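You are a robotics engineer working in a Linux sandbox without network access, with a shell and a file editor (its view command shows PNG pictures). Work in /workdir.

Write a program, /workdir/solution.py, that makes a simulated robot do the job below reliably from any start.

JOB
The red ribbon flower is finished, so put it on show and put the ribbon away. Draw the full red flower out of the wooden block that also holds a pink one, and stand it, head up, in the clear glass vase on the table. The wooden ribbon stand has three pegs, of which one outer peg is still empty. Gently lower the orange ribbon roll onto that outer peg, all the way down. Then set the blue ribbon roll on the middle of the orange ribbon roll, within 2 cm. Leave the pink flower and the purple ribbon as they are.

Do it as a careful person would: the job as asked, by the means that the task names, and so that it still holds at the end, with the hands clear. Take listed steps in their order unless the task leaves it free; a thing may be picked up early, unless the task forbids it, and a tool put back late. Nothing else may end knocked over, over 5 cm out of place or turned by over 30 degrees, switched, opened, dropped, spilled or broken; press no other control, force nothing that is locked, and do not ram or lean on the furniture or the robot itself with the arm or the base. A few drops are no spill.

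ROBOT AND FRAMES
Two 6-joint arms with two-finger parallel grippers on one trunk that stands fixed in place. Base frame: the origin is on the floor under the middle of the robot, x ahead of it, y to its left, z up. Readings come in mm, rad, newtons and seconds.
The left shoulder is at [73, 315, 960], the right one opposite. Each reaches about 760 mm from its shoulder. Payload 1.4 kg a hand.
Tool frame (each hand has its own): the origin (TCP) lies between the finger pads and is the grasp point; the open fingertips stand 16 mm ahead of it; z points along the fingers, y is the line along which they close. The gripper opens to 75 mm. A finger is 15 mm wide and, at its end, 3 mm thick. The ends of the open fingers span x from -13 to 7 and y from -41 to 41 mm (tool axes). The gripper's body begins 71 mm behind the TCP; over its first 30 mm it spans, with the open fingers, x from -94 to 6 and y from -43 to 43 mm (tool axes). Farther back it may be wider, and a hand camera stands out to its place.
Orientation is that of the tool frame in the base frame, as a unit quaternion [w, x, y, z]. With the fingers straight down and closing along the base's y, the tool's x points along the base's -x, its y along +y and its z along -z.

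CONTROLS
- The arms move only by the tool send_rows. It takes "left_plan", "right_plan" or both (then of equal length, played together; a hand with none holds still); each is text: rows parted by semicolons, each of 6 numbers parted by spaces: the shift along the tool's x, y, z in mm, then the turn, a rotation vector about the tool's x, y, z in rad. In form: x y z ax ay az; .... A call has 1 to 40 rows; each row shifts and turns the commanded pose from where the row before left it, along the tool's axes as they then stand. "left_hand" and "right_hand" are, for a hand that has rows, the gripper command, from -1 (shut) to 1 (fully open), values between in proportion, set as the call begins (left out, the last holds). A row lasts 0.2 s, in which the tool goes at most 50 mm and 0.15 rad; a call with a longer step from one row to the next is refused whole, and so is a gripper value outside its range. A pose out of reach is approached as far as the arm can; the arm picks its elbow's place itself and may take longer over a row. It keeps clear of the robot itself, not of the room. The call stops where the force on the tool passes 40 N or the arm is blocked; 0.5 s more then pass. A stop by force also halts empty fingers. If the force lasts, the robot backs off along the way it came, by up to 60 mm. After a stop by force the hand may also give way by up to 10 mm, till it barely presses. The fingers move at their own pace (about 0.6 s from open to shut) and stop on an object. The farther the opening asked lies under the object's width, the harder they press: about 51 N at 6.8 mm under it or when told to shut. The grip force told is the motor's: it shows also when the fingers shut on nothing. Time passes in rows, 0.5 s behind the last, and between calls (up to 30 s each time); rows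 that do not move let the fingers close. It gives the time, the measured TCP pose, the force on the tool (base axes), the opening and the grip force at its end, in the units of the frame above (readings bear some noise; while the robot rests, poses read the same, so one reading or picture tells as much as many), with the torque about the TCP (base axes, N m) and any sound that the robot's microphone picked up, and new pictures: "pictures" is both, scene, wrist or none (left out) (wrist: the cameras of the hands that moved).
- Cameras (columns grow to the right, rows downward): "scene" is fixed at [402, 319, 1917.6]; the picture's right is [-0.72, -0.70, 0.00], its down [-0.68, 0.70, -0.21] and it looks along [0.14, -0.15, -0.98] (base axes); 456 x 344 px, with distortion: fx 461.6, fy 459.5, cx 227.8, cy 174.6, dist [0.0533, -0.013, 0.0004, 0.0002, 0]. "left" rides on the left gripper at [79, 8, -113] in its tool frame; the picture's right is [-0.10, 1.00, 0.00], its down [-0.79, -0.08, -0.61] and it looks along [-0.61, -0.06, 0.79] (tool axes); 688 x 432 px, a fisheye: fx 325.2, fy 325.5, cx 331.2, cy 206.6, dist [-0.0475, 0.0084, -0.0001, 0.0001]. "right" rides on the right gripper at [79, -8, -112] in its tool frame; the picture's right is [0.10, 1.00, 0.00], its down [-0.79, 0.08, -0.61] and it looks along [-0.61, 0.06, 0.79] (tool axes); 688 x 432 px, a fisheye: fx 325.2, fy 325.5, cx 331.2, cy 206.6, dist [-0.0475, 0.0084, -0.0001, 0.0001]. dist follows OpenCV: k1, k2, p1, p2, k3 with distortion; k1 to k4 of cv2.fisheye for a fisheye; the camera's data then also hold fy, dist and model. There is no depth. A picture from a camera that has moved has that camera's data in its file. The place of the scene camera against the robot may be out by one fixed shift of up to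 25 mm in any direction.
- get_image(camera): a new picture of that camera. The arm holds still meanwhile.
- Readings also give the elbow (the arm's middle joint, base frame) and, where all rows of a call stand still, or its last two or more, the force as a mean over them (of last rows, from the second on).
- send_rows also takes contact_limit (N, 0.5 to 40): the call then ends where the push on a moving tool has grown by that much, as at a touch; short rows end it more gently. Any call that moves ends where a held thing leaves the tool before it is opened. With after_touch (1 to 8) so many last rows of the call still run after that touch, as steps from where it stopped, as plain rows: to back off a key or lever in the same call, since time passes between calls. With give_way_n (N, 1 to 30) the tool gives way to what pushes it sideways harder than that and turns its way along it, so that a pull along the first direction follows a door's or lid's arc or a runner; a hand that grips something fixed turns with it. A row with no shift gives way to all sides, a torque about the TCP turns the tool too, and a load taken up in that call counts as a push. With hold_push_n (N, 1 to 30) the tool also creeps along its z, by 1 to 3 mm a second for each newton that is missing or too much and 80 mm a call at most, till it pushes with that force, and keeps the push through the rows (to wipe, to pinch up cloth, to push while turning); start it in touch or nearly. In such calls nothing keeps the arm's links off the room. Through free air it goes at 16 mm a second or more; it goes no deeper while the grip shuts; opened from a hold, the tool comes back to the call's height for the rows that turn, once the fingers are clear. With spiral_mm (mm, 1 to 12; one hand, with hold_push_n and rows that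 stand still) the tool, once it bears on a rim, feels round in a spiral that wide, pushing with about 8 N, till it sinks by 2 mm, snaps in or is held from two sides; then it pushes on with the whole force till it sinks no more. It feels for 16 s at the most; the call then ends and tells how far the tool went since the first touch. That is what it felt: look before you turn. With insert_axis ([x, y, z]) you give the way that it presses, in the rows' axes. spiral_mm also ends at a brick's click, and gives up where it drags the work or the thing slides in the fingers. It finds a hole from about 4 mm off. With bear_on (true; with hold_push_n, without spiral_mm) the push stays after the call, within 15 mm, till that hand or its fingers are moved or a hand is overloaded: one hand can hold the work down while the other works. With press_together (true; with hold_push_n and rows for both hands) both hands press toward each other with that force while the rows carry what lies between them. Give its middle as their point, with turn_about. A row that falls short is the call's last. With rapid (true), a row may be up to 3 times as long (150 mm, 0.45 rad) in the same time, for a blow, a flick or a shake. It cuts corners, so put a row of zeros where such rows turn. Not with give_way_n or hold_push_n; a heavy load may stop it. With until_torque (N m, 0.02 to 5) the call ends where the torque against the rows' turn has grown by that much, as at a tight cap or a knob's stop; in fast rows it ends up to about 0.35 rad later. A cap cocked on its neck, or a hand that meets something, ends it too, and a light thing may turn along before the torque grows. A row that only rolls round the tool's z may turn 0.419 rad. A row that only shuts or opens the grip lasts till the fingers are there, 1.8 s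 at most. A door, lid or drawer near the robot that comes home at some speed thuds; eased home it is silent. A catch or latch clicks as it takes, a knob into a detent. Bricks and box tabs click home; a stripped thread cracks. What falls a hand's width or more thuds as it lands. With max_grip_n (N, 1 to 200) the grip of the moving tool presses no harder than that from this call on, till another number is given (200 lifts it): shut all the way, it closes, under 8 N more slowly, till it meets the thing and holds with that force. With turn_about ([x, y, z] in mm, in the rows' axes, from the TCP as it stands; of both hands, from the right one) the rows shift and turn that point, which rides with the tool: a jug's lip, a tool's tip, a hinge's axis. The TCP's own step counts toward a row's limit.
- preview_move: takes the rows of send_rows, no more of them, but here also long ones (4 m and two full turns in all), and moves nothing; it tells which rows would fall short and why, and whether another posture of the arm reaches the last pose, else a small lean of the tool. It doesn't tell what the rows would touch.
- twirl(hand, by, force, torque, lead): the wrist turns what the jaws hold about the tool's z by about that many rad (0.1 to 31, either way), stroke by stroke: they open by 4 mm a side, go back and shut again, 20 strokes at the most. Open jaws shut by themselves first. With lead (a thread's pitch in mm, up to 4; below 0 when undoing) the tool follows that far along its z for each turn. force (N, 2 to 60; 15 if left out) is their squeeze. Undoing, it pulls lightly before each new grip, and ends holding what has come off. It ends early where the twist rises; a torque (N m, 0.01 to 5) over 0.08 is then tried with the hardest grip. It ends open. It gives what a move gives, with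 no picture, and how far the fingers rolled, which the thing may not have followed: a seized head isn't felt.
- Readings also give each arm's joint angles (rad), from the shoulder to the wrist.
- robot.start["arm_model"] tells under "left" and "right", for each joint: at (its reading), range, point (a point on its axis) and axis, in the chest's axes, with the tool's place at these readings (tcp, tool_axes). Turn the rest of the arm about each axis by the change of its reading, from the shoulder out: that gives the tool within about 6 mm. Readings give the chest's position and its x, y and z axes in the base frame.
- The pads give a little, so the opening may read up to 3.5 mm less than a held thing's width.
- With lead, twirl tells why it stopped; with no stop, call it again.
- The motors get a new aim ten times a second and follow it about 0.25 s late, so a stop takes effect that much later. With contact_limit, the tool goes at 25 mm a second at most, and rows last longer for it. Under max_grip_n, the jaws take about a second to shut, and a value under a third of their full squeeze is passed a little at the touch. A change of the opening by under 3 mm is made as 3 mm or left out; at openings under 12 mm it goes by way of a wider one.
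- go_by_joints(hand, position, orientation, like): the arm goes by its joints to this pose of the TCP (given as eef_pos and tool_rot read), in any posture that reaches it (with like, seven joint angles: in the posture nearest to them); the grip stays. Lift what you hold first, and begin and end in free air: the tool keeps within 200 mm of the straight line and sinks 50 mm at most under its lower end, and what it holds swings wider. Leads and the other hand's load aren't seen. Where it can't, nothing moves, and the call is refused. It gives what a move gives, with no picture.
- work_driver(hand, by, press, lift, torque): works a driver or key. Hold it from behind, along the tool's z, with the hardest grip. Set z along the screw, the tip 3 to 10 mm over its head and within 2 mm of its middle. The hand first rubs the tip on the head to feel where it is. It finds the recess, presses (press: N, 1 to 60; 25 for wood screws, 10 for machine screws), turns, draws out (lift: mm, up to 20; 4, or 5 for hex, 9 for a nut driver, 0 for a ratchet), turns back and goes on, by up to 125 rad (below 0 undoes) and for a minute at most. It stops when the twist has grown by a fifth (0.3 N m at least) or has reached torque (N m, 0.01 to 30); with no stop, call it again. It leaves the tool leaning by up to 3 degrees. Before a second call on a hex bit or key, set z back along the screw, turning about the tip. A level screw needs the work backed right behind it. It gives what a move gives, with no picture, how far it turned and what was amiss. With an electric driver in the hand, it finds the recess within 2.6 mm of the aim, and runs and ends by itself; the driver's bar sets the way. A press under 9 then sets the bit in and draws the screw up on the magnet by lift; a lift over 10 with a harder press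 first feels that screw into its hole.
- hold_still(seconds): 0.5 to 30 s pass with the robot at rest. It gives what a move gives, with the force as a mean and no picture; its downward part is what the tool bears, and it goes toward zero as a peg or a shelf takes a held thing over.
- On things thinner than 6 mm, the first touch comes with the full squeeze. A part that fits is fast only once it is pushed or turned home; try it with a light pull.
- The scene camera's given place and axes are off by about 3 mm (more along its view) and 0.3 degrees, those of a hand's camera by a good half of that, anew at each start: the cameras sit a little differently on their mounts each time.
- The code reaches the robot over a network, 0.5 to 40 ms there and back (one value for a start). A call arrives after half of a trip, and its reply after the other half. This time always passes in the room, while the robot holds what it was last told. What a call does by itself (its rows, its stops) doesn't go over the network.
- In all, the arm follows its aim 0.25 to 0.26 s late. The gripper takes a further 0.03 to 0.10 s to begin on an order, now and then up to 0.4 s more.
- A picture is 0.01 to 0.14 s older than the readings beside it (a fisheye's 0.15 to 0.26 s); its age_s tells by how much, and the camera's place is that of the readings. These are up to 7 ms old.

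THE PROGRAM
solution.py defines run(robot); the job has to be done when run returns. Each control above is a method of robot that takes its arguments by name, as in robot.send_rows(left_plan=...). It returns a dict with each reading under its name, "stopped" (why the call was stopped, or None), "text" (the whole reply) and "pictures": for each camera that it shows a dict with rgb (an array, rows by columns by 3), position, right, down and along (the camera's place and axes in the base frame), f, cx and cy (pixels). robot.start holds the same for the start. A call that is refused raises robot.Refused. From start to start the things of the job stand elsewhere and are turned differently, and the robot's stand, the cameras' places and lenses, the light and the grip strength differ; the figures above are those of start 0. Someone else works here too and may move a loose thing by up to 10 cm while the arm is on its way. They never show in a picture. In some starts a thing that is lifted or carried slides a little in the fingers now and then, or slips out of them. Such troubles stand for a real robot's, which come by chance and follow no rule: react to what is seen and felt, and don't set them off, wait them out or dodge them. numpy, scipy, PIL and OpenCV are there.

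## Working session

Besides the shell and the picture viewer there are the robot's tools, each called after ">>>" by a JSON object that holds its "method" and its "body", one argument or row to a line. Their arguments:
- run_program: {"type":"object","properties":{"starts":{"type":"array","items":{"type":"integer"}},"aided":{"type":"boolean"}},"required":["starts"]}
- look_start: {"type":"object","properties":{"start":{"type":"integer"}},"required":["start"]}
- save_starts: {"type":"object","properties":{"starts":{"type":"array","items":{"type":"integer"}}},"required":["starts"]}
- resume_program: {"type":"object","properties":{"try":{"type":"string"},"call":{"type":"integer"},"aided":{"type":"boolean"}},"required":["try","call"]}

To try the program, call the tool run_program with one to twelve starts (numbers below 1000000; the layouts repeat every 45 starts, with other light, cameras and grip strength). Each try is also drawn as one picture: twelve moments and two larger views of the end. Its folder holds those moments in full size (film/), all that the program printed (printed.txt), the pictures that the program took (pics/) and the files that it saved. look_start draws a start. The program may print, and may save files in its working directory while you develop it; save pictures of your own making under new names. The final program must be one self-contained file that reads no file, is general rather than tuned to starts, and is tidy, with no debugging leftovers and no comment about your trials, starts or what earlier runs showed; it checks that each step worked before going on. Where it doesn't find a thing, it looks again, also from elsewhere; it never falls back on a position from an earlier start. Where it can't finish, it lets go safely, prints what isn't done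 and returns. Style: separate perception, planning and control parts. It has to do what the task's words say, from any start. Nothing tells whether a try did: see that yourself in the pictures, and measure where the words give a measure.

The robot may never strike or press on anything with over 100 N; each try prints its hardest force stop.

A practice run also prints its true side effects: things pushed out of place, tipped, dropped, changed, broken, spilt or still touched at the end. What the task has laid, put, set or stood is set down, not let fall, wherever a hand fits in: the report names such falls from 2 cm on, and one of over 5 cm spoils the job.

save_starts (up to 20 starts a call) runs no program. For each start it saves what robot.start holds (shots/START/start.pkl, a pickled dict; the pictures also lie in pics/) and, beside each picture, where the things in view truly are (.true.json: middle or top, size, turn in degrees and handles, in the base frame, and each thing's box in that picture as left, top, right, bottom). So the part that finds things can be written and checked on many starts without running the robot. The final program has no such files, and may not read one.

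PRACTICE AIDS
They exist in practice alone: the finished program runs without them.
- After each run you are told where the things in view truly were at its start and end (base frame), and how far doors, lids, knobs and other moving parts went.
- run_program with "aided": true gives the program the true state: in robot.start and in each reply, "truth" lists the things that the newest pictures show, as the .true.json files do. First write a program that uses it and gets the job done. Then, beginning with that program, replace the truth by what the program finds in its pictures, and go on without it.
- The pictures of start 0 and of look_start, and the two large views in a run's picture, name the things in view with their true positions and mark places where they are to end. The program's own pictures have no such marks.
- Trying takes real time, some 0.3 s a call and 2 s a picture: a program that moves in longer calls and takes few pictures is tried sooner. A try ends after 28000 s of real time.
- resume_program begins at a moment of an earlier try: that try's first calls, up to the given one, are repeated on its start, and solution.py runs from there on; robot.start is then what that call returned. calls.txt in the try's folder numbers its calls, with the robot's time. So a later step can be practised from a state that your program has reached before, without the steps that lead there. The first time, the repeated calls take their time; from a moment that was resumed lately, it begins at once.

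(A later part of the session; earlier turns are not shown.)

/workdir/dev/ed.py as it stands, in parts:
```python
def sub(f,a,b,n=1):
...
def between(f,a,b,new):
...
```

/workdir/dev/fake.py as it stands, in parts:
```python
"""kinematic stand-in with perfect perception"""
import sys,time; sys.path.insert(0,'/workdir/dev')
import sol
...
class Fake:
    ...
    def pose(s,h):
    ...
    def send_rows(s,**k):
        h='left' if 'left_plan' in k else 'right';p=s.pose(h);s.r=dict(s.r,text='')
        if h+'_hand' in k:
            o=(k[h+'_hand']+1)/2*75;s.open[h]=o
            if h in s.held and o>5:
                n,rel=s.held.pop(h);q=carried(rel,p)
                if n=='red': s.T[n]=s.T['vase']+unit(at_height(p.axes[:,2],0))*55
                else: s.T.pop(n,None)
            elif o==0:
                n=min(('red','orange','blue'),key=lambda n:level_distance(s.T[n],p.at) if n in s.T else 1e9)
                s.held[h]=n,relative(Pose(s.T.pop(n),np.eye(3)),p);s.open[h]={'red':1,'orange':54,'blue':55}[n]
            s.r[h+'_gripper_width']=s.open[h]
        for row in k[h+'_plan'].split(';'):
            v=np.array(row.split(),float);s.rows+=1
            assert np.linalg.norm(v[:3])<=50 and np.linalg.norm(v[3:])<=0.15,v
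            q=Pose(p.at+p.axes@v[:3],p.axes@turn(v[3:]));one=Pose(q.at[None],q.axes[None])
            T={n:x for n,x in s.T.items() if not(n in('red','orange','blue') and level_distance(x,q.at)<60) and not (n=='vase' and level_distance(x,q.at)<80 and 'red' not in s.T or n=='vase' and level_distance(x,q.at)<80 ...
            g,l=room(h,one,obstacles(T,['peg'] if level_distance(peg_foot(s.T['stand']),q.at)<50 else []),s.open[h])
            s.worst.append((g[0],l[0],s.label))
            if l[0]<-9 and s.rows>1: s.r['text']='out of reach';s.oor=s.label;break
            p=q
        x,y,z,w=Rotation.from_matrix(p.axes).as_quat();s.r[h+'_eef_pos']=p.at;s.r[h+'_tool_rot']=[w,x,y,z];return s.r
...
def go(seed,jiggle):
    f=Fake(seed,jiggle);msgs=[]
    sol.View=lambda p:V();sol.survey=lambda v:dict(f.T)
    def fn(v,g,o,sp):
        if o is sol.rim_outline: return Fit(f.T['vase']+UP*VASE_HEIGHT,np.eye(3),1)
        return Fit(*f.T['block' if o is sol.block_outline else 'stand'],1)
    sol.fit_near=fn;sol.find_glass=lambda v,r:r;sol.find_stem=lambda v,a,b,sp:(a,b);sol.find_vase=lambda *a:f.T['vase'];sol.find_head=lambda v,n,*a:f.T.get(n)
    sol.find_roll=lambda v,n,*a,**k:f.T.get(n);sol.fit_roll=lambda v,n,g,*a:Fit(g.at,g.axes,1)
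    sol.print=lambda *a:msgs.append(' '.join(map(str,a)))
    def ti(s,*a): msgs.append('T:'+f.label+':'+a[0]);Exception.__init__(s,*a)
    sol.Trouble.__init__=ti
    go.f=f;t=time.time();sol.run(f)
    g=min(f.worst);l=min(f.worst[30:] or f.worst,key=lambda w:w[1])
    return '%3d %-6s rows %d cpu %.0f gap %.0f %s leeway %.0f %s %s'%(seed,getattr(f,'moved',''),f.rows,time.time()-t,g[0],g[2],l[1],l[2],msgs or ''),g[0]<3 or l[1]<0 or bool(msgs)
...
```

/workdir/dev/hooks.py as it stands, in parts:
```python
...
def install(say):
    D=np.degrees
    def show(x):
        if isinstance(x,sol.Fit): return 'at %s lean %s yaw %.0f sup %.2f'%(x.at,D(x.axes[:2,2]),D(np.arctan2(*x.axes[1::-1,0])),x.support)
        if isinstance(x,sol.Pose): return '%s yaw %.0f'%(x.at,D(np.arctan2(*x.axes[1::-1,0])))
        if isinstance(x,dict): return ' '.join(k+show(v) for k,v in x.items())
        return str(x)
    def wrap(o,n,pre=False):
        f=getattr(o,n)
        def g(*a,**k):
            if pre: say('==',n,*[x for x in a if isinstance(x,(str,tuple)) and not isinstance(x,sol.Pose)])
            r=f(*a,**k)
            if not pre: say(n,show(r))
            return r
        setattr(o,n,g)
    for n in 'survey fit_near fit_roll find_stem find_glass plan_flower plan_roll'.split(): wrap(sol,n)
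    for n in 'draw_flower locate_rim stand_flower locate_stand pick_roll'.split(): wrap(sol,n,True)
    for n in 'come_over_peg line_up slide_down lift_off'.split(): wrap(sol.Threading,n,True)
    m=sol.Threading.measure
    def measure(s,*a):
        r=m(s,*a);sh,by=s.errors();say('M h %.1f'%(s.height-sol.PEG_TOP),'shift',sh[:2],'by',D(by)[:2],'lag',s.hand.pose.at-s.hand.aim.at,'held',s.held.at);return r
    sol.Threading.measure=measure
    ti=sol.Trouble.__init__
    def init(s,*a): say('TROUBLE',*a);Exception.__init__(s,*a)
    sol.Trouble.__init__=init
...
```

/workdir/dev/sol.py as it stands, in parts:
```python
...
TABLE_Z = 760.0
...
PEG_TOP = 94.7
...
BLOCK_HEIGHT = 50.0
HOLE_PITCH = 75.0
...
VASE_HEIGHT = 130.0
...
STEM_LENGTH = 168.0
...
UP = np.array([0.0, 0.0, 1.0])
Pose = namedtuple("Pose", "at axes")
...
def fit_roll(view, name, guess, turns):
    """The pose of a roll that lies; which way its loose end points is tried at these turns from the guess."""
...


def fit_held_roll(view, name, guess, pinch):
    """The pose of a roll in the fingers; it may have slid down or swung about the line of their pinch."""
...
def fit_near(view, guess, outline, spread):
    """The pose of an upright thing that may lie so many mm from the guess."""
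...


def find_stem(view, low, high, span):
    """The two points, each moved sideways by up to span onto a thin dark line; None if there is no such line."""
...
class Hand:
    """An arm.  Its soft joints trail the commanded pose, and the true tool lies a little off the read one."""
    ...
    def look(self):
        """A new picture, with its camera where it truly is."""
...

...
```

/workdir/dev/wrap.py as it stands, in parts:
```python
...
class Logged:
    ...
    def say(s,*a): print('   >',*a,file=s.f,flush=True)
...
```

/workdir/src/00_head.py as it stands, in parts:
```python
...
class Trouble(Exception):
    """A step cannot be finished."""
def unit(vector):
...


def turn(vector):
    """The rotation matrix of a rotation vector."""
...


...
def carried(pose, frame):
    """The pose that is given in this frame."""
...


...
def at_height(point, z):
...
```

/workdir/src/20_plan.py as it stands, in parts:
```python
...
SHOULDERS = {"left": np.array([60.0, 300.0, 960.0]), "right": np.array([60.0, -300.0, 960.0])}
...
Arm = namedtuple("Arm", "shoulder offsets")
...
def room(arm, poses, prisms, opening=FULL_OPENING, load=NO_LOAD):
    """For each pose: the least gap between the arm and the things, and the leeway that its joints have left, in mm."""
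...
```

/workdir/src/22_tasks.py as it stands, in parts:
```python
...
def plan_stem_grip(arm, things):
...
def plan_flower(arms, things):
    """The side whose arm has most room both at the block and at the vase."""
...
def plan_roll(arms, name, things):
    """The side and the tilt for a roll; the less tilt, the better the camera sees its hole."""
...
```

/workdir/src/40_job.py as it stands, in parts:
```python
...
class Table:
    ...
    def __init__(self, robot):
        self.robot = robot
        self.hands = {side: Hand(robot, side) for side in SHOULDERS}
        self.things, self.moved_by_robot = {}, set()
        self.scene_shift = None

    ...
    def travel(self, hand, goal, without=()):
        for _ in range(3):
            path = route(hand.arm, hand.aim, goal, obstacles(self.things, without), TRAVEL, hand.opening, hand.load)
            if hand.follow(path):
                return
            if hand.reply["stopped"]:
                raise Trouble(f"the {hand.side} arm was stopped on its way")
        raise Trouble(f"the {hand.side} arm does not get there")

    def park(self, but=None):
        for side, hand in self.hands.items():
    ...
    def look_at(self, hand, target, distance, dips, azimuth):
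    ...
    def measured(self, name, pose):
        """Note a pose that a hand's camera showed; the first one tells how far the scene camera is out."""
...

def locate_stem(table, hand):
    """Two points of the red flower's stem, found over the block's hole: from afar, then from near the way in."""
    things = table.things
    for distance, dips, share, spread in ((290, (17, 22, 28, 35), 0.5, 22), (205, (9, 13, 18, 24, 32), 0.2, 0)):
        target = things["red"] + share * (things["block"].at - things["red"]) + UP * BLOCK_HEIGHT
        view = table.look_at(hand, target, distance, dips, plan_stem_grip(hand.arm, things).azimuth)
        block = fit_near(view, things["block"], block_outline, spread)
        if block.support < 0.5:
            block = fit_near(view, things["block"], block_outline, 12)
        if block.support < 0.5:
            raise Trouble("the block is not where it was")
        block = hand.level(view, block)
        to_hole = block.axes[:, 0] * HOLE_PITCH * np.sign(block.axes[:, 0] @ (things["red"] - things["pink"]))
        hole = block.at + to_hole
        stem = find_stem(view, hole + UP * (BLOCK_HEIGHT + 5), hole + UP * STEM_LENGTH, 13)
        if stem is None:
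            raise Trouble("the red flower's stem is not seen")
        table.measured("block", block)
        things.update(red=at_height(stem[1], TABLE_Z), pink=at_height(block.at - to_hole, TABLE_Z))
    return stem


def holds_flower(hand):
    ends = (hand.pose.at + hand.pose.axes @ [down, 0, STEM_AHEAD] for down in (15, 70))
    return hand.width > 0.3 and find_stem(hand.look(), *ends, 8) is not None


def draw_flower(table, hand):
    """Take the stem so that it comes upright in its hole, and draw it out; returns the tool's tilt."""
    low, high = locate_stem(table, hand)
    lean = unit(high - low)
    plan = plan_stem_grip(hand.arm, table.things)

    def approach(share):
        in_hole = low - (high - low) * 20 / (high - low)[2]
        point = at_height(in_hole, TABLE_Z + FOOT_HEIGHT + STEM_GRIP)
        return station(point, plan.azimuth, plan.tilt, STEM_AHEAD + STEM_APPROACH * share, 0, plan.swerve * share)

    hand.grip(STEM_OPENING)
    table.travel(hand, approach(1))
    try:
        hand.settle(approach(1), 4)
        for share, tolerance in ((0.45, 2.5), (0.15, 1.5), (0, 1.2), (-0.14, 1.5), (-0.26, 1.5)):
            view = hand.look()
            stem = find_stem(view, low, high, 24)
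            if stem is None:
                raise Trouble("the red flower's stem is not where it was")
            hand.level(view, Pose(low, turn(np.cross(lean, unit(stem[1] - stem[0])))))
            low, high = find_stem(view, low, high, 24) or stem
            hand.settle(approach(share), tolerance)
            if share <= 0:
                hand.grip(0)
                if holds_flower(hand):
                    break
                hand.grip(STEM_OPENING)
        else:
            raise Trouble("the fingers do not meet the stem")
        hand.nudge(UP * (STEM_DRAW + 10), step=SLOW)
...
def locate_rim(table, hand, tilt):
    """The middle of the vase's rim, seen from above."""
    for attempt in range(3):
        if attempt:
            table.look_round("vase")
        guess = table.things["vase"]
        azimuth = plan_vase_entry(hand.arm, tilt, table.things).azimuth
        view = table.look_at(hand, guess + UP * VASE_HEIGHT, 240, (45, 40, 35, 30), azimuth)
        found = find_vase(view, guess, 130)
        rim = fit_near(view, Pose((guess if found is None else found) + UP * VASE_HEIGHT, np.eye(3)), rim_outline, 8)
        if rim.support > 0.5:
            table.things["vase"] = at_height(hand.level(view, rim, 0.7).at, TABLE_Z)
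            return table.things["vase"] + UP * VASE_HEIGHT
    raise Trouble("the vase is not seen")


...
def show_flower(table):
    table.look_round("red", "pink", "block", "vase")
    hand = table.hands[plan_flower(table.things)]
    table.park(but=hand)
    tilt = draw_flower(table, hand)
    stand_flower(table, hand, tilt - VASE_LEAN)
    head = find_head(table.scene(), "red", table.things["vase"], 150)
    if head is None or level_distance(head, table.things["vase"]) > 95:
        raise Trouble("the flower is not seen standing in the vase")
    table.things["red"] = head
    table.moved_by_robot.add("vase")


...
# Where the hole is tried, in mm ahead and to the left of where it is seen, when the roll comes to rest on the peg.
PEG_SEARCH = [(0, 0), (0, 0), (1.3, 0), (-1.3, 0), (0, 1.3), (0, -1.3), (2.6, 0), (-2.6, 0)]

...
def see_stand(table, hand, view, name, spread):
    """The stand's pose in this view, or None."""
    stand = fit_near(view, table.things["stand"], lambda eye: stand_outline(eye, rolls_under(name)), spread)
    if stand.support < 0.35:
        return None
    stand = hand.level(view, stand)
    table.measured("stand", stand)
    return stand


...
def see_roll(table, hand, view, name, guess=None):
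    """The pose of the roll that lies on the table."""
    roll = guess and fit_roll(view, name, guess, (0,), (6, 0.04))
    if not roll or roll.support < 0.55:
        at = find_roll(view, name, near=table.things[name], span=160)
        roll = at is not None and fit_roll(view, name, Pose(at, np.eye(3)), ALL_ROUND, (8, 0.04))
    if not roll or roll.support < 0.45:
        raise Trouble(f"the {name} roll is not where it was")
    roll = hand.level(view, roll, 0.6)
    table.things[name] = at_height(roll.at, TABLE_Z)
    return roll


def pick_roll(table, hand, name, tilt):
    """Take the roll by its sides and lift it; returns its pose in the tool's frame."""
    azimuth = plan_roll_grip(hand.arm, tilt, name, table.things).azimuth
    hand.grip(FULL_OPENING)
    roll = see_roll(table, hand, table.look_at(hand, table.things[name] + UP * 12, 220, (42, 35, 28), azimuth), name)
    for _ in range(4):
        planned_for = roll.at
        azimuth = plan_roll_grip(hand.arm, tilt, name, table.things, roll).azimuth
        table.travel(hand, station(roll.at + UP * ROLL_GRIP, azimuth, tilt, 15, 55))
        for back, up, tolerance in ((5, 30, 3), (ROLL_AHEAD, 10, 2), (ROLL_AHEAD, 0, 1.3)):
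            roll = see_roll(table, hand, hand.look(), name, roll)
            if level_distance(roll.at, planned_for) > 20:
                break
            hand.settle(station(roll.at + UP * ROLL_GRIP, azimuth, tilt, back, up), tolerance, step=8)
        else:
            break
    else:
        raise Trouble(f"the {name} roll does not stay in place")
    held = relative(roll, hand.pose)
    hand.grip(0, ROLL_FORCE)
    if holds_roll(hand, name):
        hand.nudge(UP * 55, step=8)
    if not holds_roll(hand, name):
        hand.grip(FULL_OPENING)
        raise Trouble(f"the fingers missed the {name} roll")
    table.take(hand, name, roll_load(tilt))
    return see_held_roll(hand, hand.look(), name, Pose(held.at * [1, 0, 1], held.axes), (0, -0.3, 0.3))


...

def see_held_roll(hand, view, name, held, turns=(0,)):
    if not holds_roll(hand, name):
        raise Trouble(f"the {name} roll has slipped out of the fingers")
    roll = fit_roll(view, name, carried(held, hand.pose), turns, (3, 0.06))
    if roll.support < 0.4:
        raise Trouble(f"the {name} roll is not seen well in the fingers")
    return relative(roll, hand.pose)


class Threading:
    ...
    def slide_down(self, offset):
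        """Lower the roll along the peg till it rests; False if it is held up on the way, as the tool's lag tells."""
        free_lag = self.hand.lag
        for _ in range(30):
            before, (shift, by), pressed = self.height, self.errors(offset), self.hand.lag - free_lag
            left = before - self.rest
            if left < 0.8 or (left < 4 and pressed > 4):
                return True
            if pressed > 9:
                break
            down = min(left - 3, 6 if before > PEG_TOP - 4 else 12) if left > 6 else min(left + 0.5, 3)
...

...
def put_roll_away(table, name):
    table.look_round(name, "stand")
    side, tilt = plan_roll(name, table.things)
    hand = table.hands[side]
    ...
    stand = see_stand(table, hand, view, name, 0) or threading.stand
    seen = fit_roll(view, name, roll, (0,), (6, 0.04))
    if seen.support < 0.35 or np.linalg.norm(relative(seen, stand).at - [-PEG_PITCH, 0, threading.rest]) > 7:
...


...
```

```bash
cd /workdir && cat > /tmp/e.py <<'EOF'
import sys; sys.path.insert(0,'/workdir/dev')
from ed import *
f='src/40_job.py'
sub(f,'''        self.things, self.moved_by_robot = {}, set()
''','''        self.arms = {side: hand.arm for side, hand in self.hands.items()}
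        self.things, self.moved_by_robot = {}, set()
''')
sub(f,'''                raise Trouble(f"the {hand.side} arm was stopped on its way")
''','''                raise Trouble(f"the {hand.side} arm was stopped on its way")
            if np.linalg.norm(hand.pose.at - goal.at) < 20:
                return
''')
between(f,'def locate_stem','def holds_flower','''def locate_stem(table, hand):
    """Two points of the red flower's stem, found over the block's hole."""
    things = table.things
    target = (things["red"] + things["block"].at) / 2 + UP * BLOCK_HEIGHT
    view = table.look_at(hand, target, 290, (17, 22, 28, 35), plan_stem_grip(hand.arm, things).azimuth)
    block = fit_near(view, things["block"], block_outline, 22)
    if block.support < 0.5:
        raise Trouble("the block is not where it was")
    block = hand.level(view, block, 0.008)
    to_hole = block.axes[:, 0] * HOLE_PITCH * np.sign(block.axes[:, 0] @ (things["red"] - things["pink"]))
    hole = block.at + to_hole
    stem = find_stem(view, hole + UP * (BLOCK_HEIGHT + 5), hole + UP * STEM_LENGTH, 13)
    if stem is None:
        raise Trouble("the red flower's stem is not seen")
    table.measured("block", block)
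    things.update(red=at_height(stem[1], TABLE_Z), pink=at_height(block.at - to_hole, TABLE_Z))
    return stem


''')
sub(f,'''    lean = unit(high - low)
''','')
sub(f,'''            view = hand.look()
            stem = find_stem(view, low, high, 24)
''','''            stem = find_stem(hand.look(), low, high, 24)
''')
sub(f,'''            hand.level(view, Pose(low, turn(np.cross(lean, unit(stem[1] - stem[0])))))
            low, high = find_stem(view, low, high, 24) or stem
''','''            low, high = stem
''')
sub(f,'''at_height(hand.level(view, rim, 0.7).at, TABLE_Z)
            return table.things["vase"] + UP * VASE_HEIGHT''','''at_height(rim.at, TABLE_Z)
            return rim.at''')
sub(f,'plan_flower(table.things)','plan_flower(table.arms, table.things)')
sub(f,'plan_roll(name, table.things)','plan_roll(table.arms, name, table.things)')
sub(f,'stand = hand.level(view, stand)','stand = hand.level(view, stand, 0.008)')
sub(f,'hand.level(view, roll, 0.6)','hand.level(view, roll, 0.02)')
sub(f,'guess, (0,), (6, 0.04))','guess, (0,))')
sub(f,'ALL_ROUND, (8, 0.04))','ALL_ROUND)')
sub(f,'roll, (0,), (6, 0.04))','roll, (0,))')
sub(f,'held.axes), (0, -0.3, 0.3))','held.axes))')
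sub(f,'def see_held_roll(hand, view, name, held, turns=(0,)):','def see_held_roll(hand, view, name, held):')
sub(f,'''    roll = fit_roll(view, name, carried(held, hand.pose), turns, (3, 0.06))
    if roll.support < 0.4:''','''    roll = fit_held_roll(view, name, carried(held, hand.pose), hand.pose.axes[:, 1])
    if roll.support < 0.45:''')
sub(f,'[(0, 0), (0, 0), (1.3, 0), (-1.3, 0), (0, 1.3), (0, -1.3), (2.6, 0), (-2.6, 0)]','[(0, 0), (0, 0), (-1.7, 0), (1.7, 0), (-3.4, 0), (3.4, 0), (0, 1.7), (0, -1.7)]')
sub(f,'            if pressed > 9:\n','            if pressed > (3.5 if before > PEG_TOP - 1.5 else 9):\n')
f='dev/hooks.py'
sub(f,'survey fit_near fit_roll','survey fit_near fit_held_roll fit_roll')
sub(f,"    ti=sol.Trouble","""    lv=sol.Hand.level
    def level(s,*a):
        r=lv(s,*a);say('offs',D(s.arm.offsets));return r
    sol.Hand.level=level
    ti=sol.Trouble""")
f='dev/fake.py'
sub(f,'room(h,one','room(Arm(SHOULDERS[h],np.zeros(6)),one')
sub(f,"sol.fit_roll=lambda","sol.fit_held_roll=sol.fit_roll=lambda")
EOF
python3 /tmp/e.py; dev/build.sh; grep -n "side" src/20_plan.py src/22_tasks.py | grep -v "aside\|outside" ; OMP_NUM_THREADS=1 python3 dev/fake.py '[0,1,26]'; cat dev/fr.py dev/t_plan.py | head -40; cmp solution.py dev/devsol.py
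```

```text
src/22_tasks.py:70:    """The side whose arm has most room both at the block and at the vase."""
src/22_tasks.py:72:    for side, arm in arms.items():
src/22_tasks.py:74:        merits[side] = min(grip.merit, plan_vase_entry(arm, grip.tilt - VASE_LEAN, things).merit)
src/22_tasks.py:75:    side = max(merits, key=merits.get)
src/22_tasks.py:76:    if merits[side] < -20:
src/22_tasks.py:78:    return side
src/22_tasks.py:105:    """The side and the tilt for a roll; the less tilt, the better the camera sees its hole."""
src/22_tasks.py:107:    for (side, arm), degrees in product(arms.items(), range(32, 60, 2)):
src/22_tasks.py:110:        merits[side, tilt] = merit - 0.3 * (degrees - 32) - 0.8 * max(degrees - 42, 0)
src/22_tasks.py:111:    side, tilt = max(merits, key=merits.get)
src/22_tasks.py:112:    if merits[side, tilt] < -30:
src/22_tasks.py:114:    return side, tilt
  0        rows 573 cpu 7 gap 1 /pick_roll leeway 8 /park/travel 
  1        rows 513 cpu 8 gap 28 /pick_roll leeway 10 /park/travel 
 26        rows 549 cpu 4 gap 11 /pick_roll leeway 9 /run 
import sys; sys.path.insert(0,'/workdir/dev')
from util import *
from wrap import load
def rp(r,h):
    w,x,y,z=r[h+'_tool_rot'];return Pose(np.array(r[h+'_eef_pos'],float),Rotation.from_quat([x,y,z,w]).as_matrix())
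def ik(h,p): return solve_arm(h,Pose(p.at[None],p.axes[None]))[0][0]
def track(run):
    C=load('/workdir/runs/'+run);cmd={h:rp(C[0][2],h) for h in SHOULDERS};last={h:C[0][2] for h in SHOULDERS};out=[];bad={h:False for h in SHOULDERS}
    for n,(name,k,r) in enumerate(C):
        if name!='send_rows': continue
        h='left' if 'left_plan' in k else 'right';c0=c=cmd[h]
        for row in k[h+'_plan'].split(';'):
            v=np.array(row.split(),float);c=Pose(c.at+c.axes@v[:3],c.axes@turn(v[3:]))
        cmd[h]=c
        if r['stopped'] or 'out of reach' in r['text']: bad[h]=True
        if not bad[h]: out.append((n,h,ik(h,c0),ik(h,c),ik(h,rp(last[h],h)),ik(h,rp(r,h)),r[h+'_gripper_width'],np.delete(r[h+'_joint angles'],2)))
        last[h]=r
    return out
if __name__=='__main__':
    np.set_printoptions(precision=0,suppress=True,linewidth=200,formatter={'float':lambda x:'%5.0f'%x})
    for n,h,c0,c1,q0,q1,w,J in track(sys.argv[1])[int(sys.argv[2]):int(sys.argv[3])]:
        print('%3d'%n,h[0],'dcmd',(c1-c0)*1e3,'dq',(q1-q0)*1e3,'lag',(c1-q1)*1e3,w)
from util import *
from truth import layout
def things(s):
    T=layout(s);T['stand']=Pose(T['stand'],turn(UP*np.pi/2));T['block']=Pose(T['block'],np.eye(3));return T
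if __name__=='__main__':
  D=np.degrees
  for s in [0,1,6,10,21,22,42]:
    T=things(s);t0=time.time();side=plan_flower(T);a=plan_stem_grip(side,T);b=plan_vase_entry(side,a.tilt-VASE_LEAN,T)
    txt='%2d %s stem %3.0f@%4.0f t%2.0f s%3.0f vase %3.0f@%4.0f'%(s,side[0],a[0],*D(a[1:]),b[0],D(b[1]));T['red']=T['vase']+heading(b[1])*60
    for n in('orange','blue'):
        side,t=plan_roll(n,T);a=plan_roll_grip(side,t,n,T);b=plan_threading(side,t,n,T)
        txt+=' | %s t%2.0f grip %3.0f@%4.0f peg %3.0f@%4.0f'%(side[0],D(t),a[0],D(a[1]),b[0],D(b[1]));del T[n]
    print(txt,'%.1f'%(time.time()-t0))
```

```bash
cd /workdir && sed -i 's/def ik(h,p): return solve_arm(h,/def ik(h,p): return solve_arm(Arm(SHOULDERS[h],np.zeros(6)),/' dev/fr.py && echo ok
```

```text
ok
```

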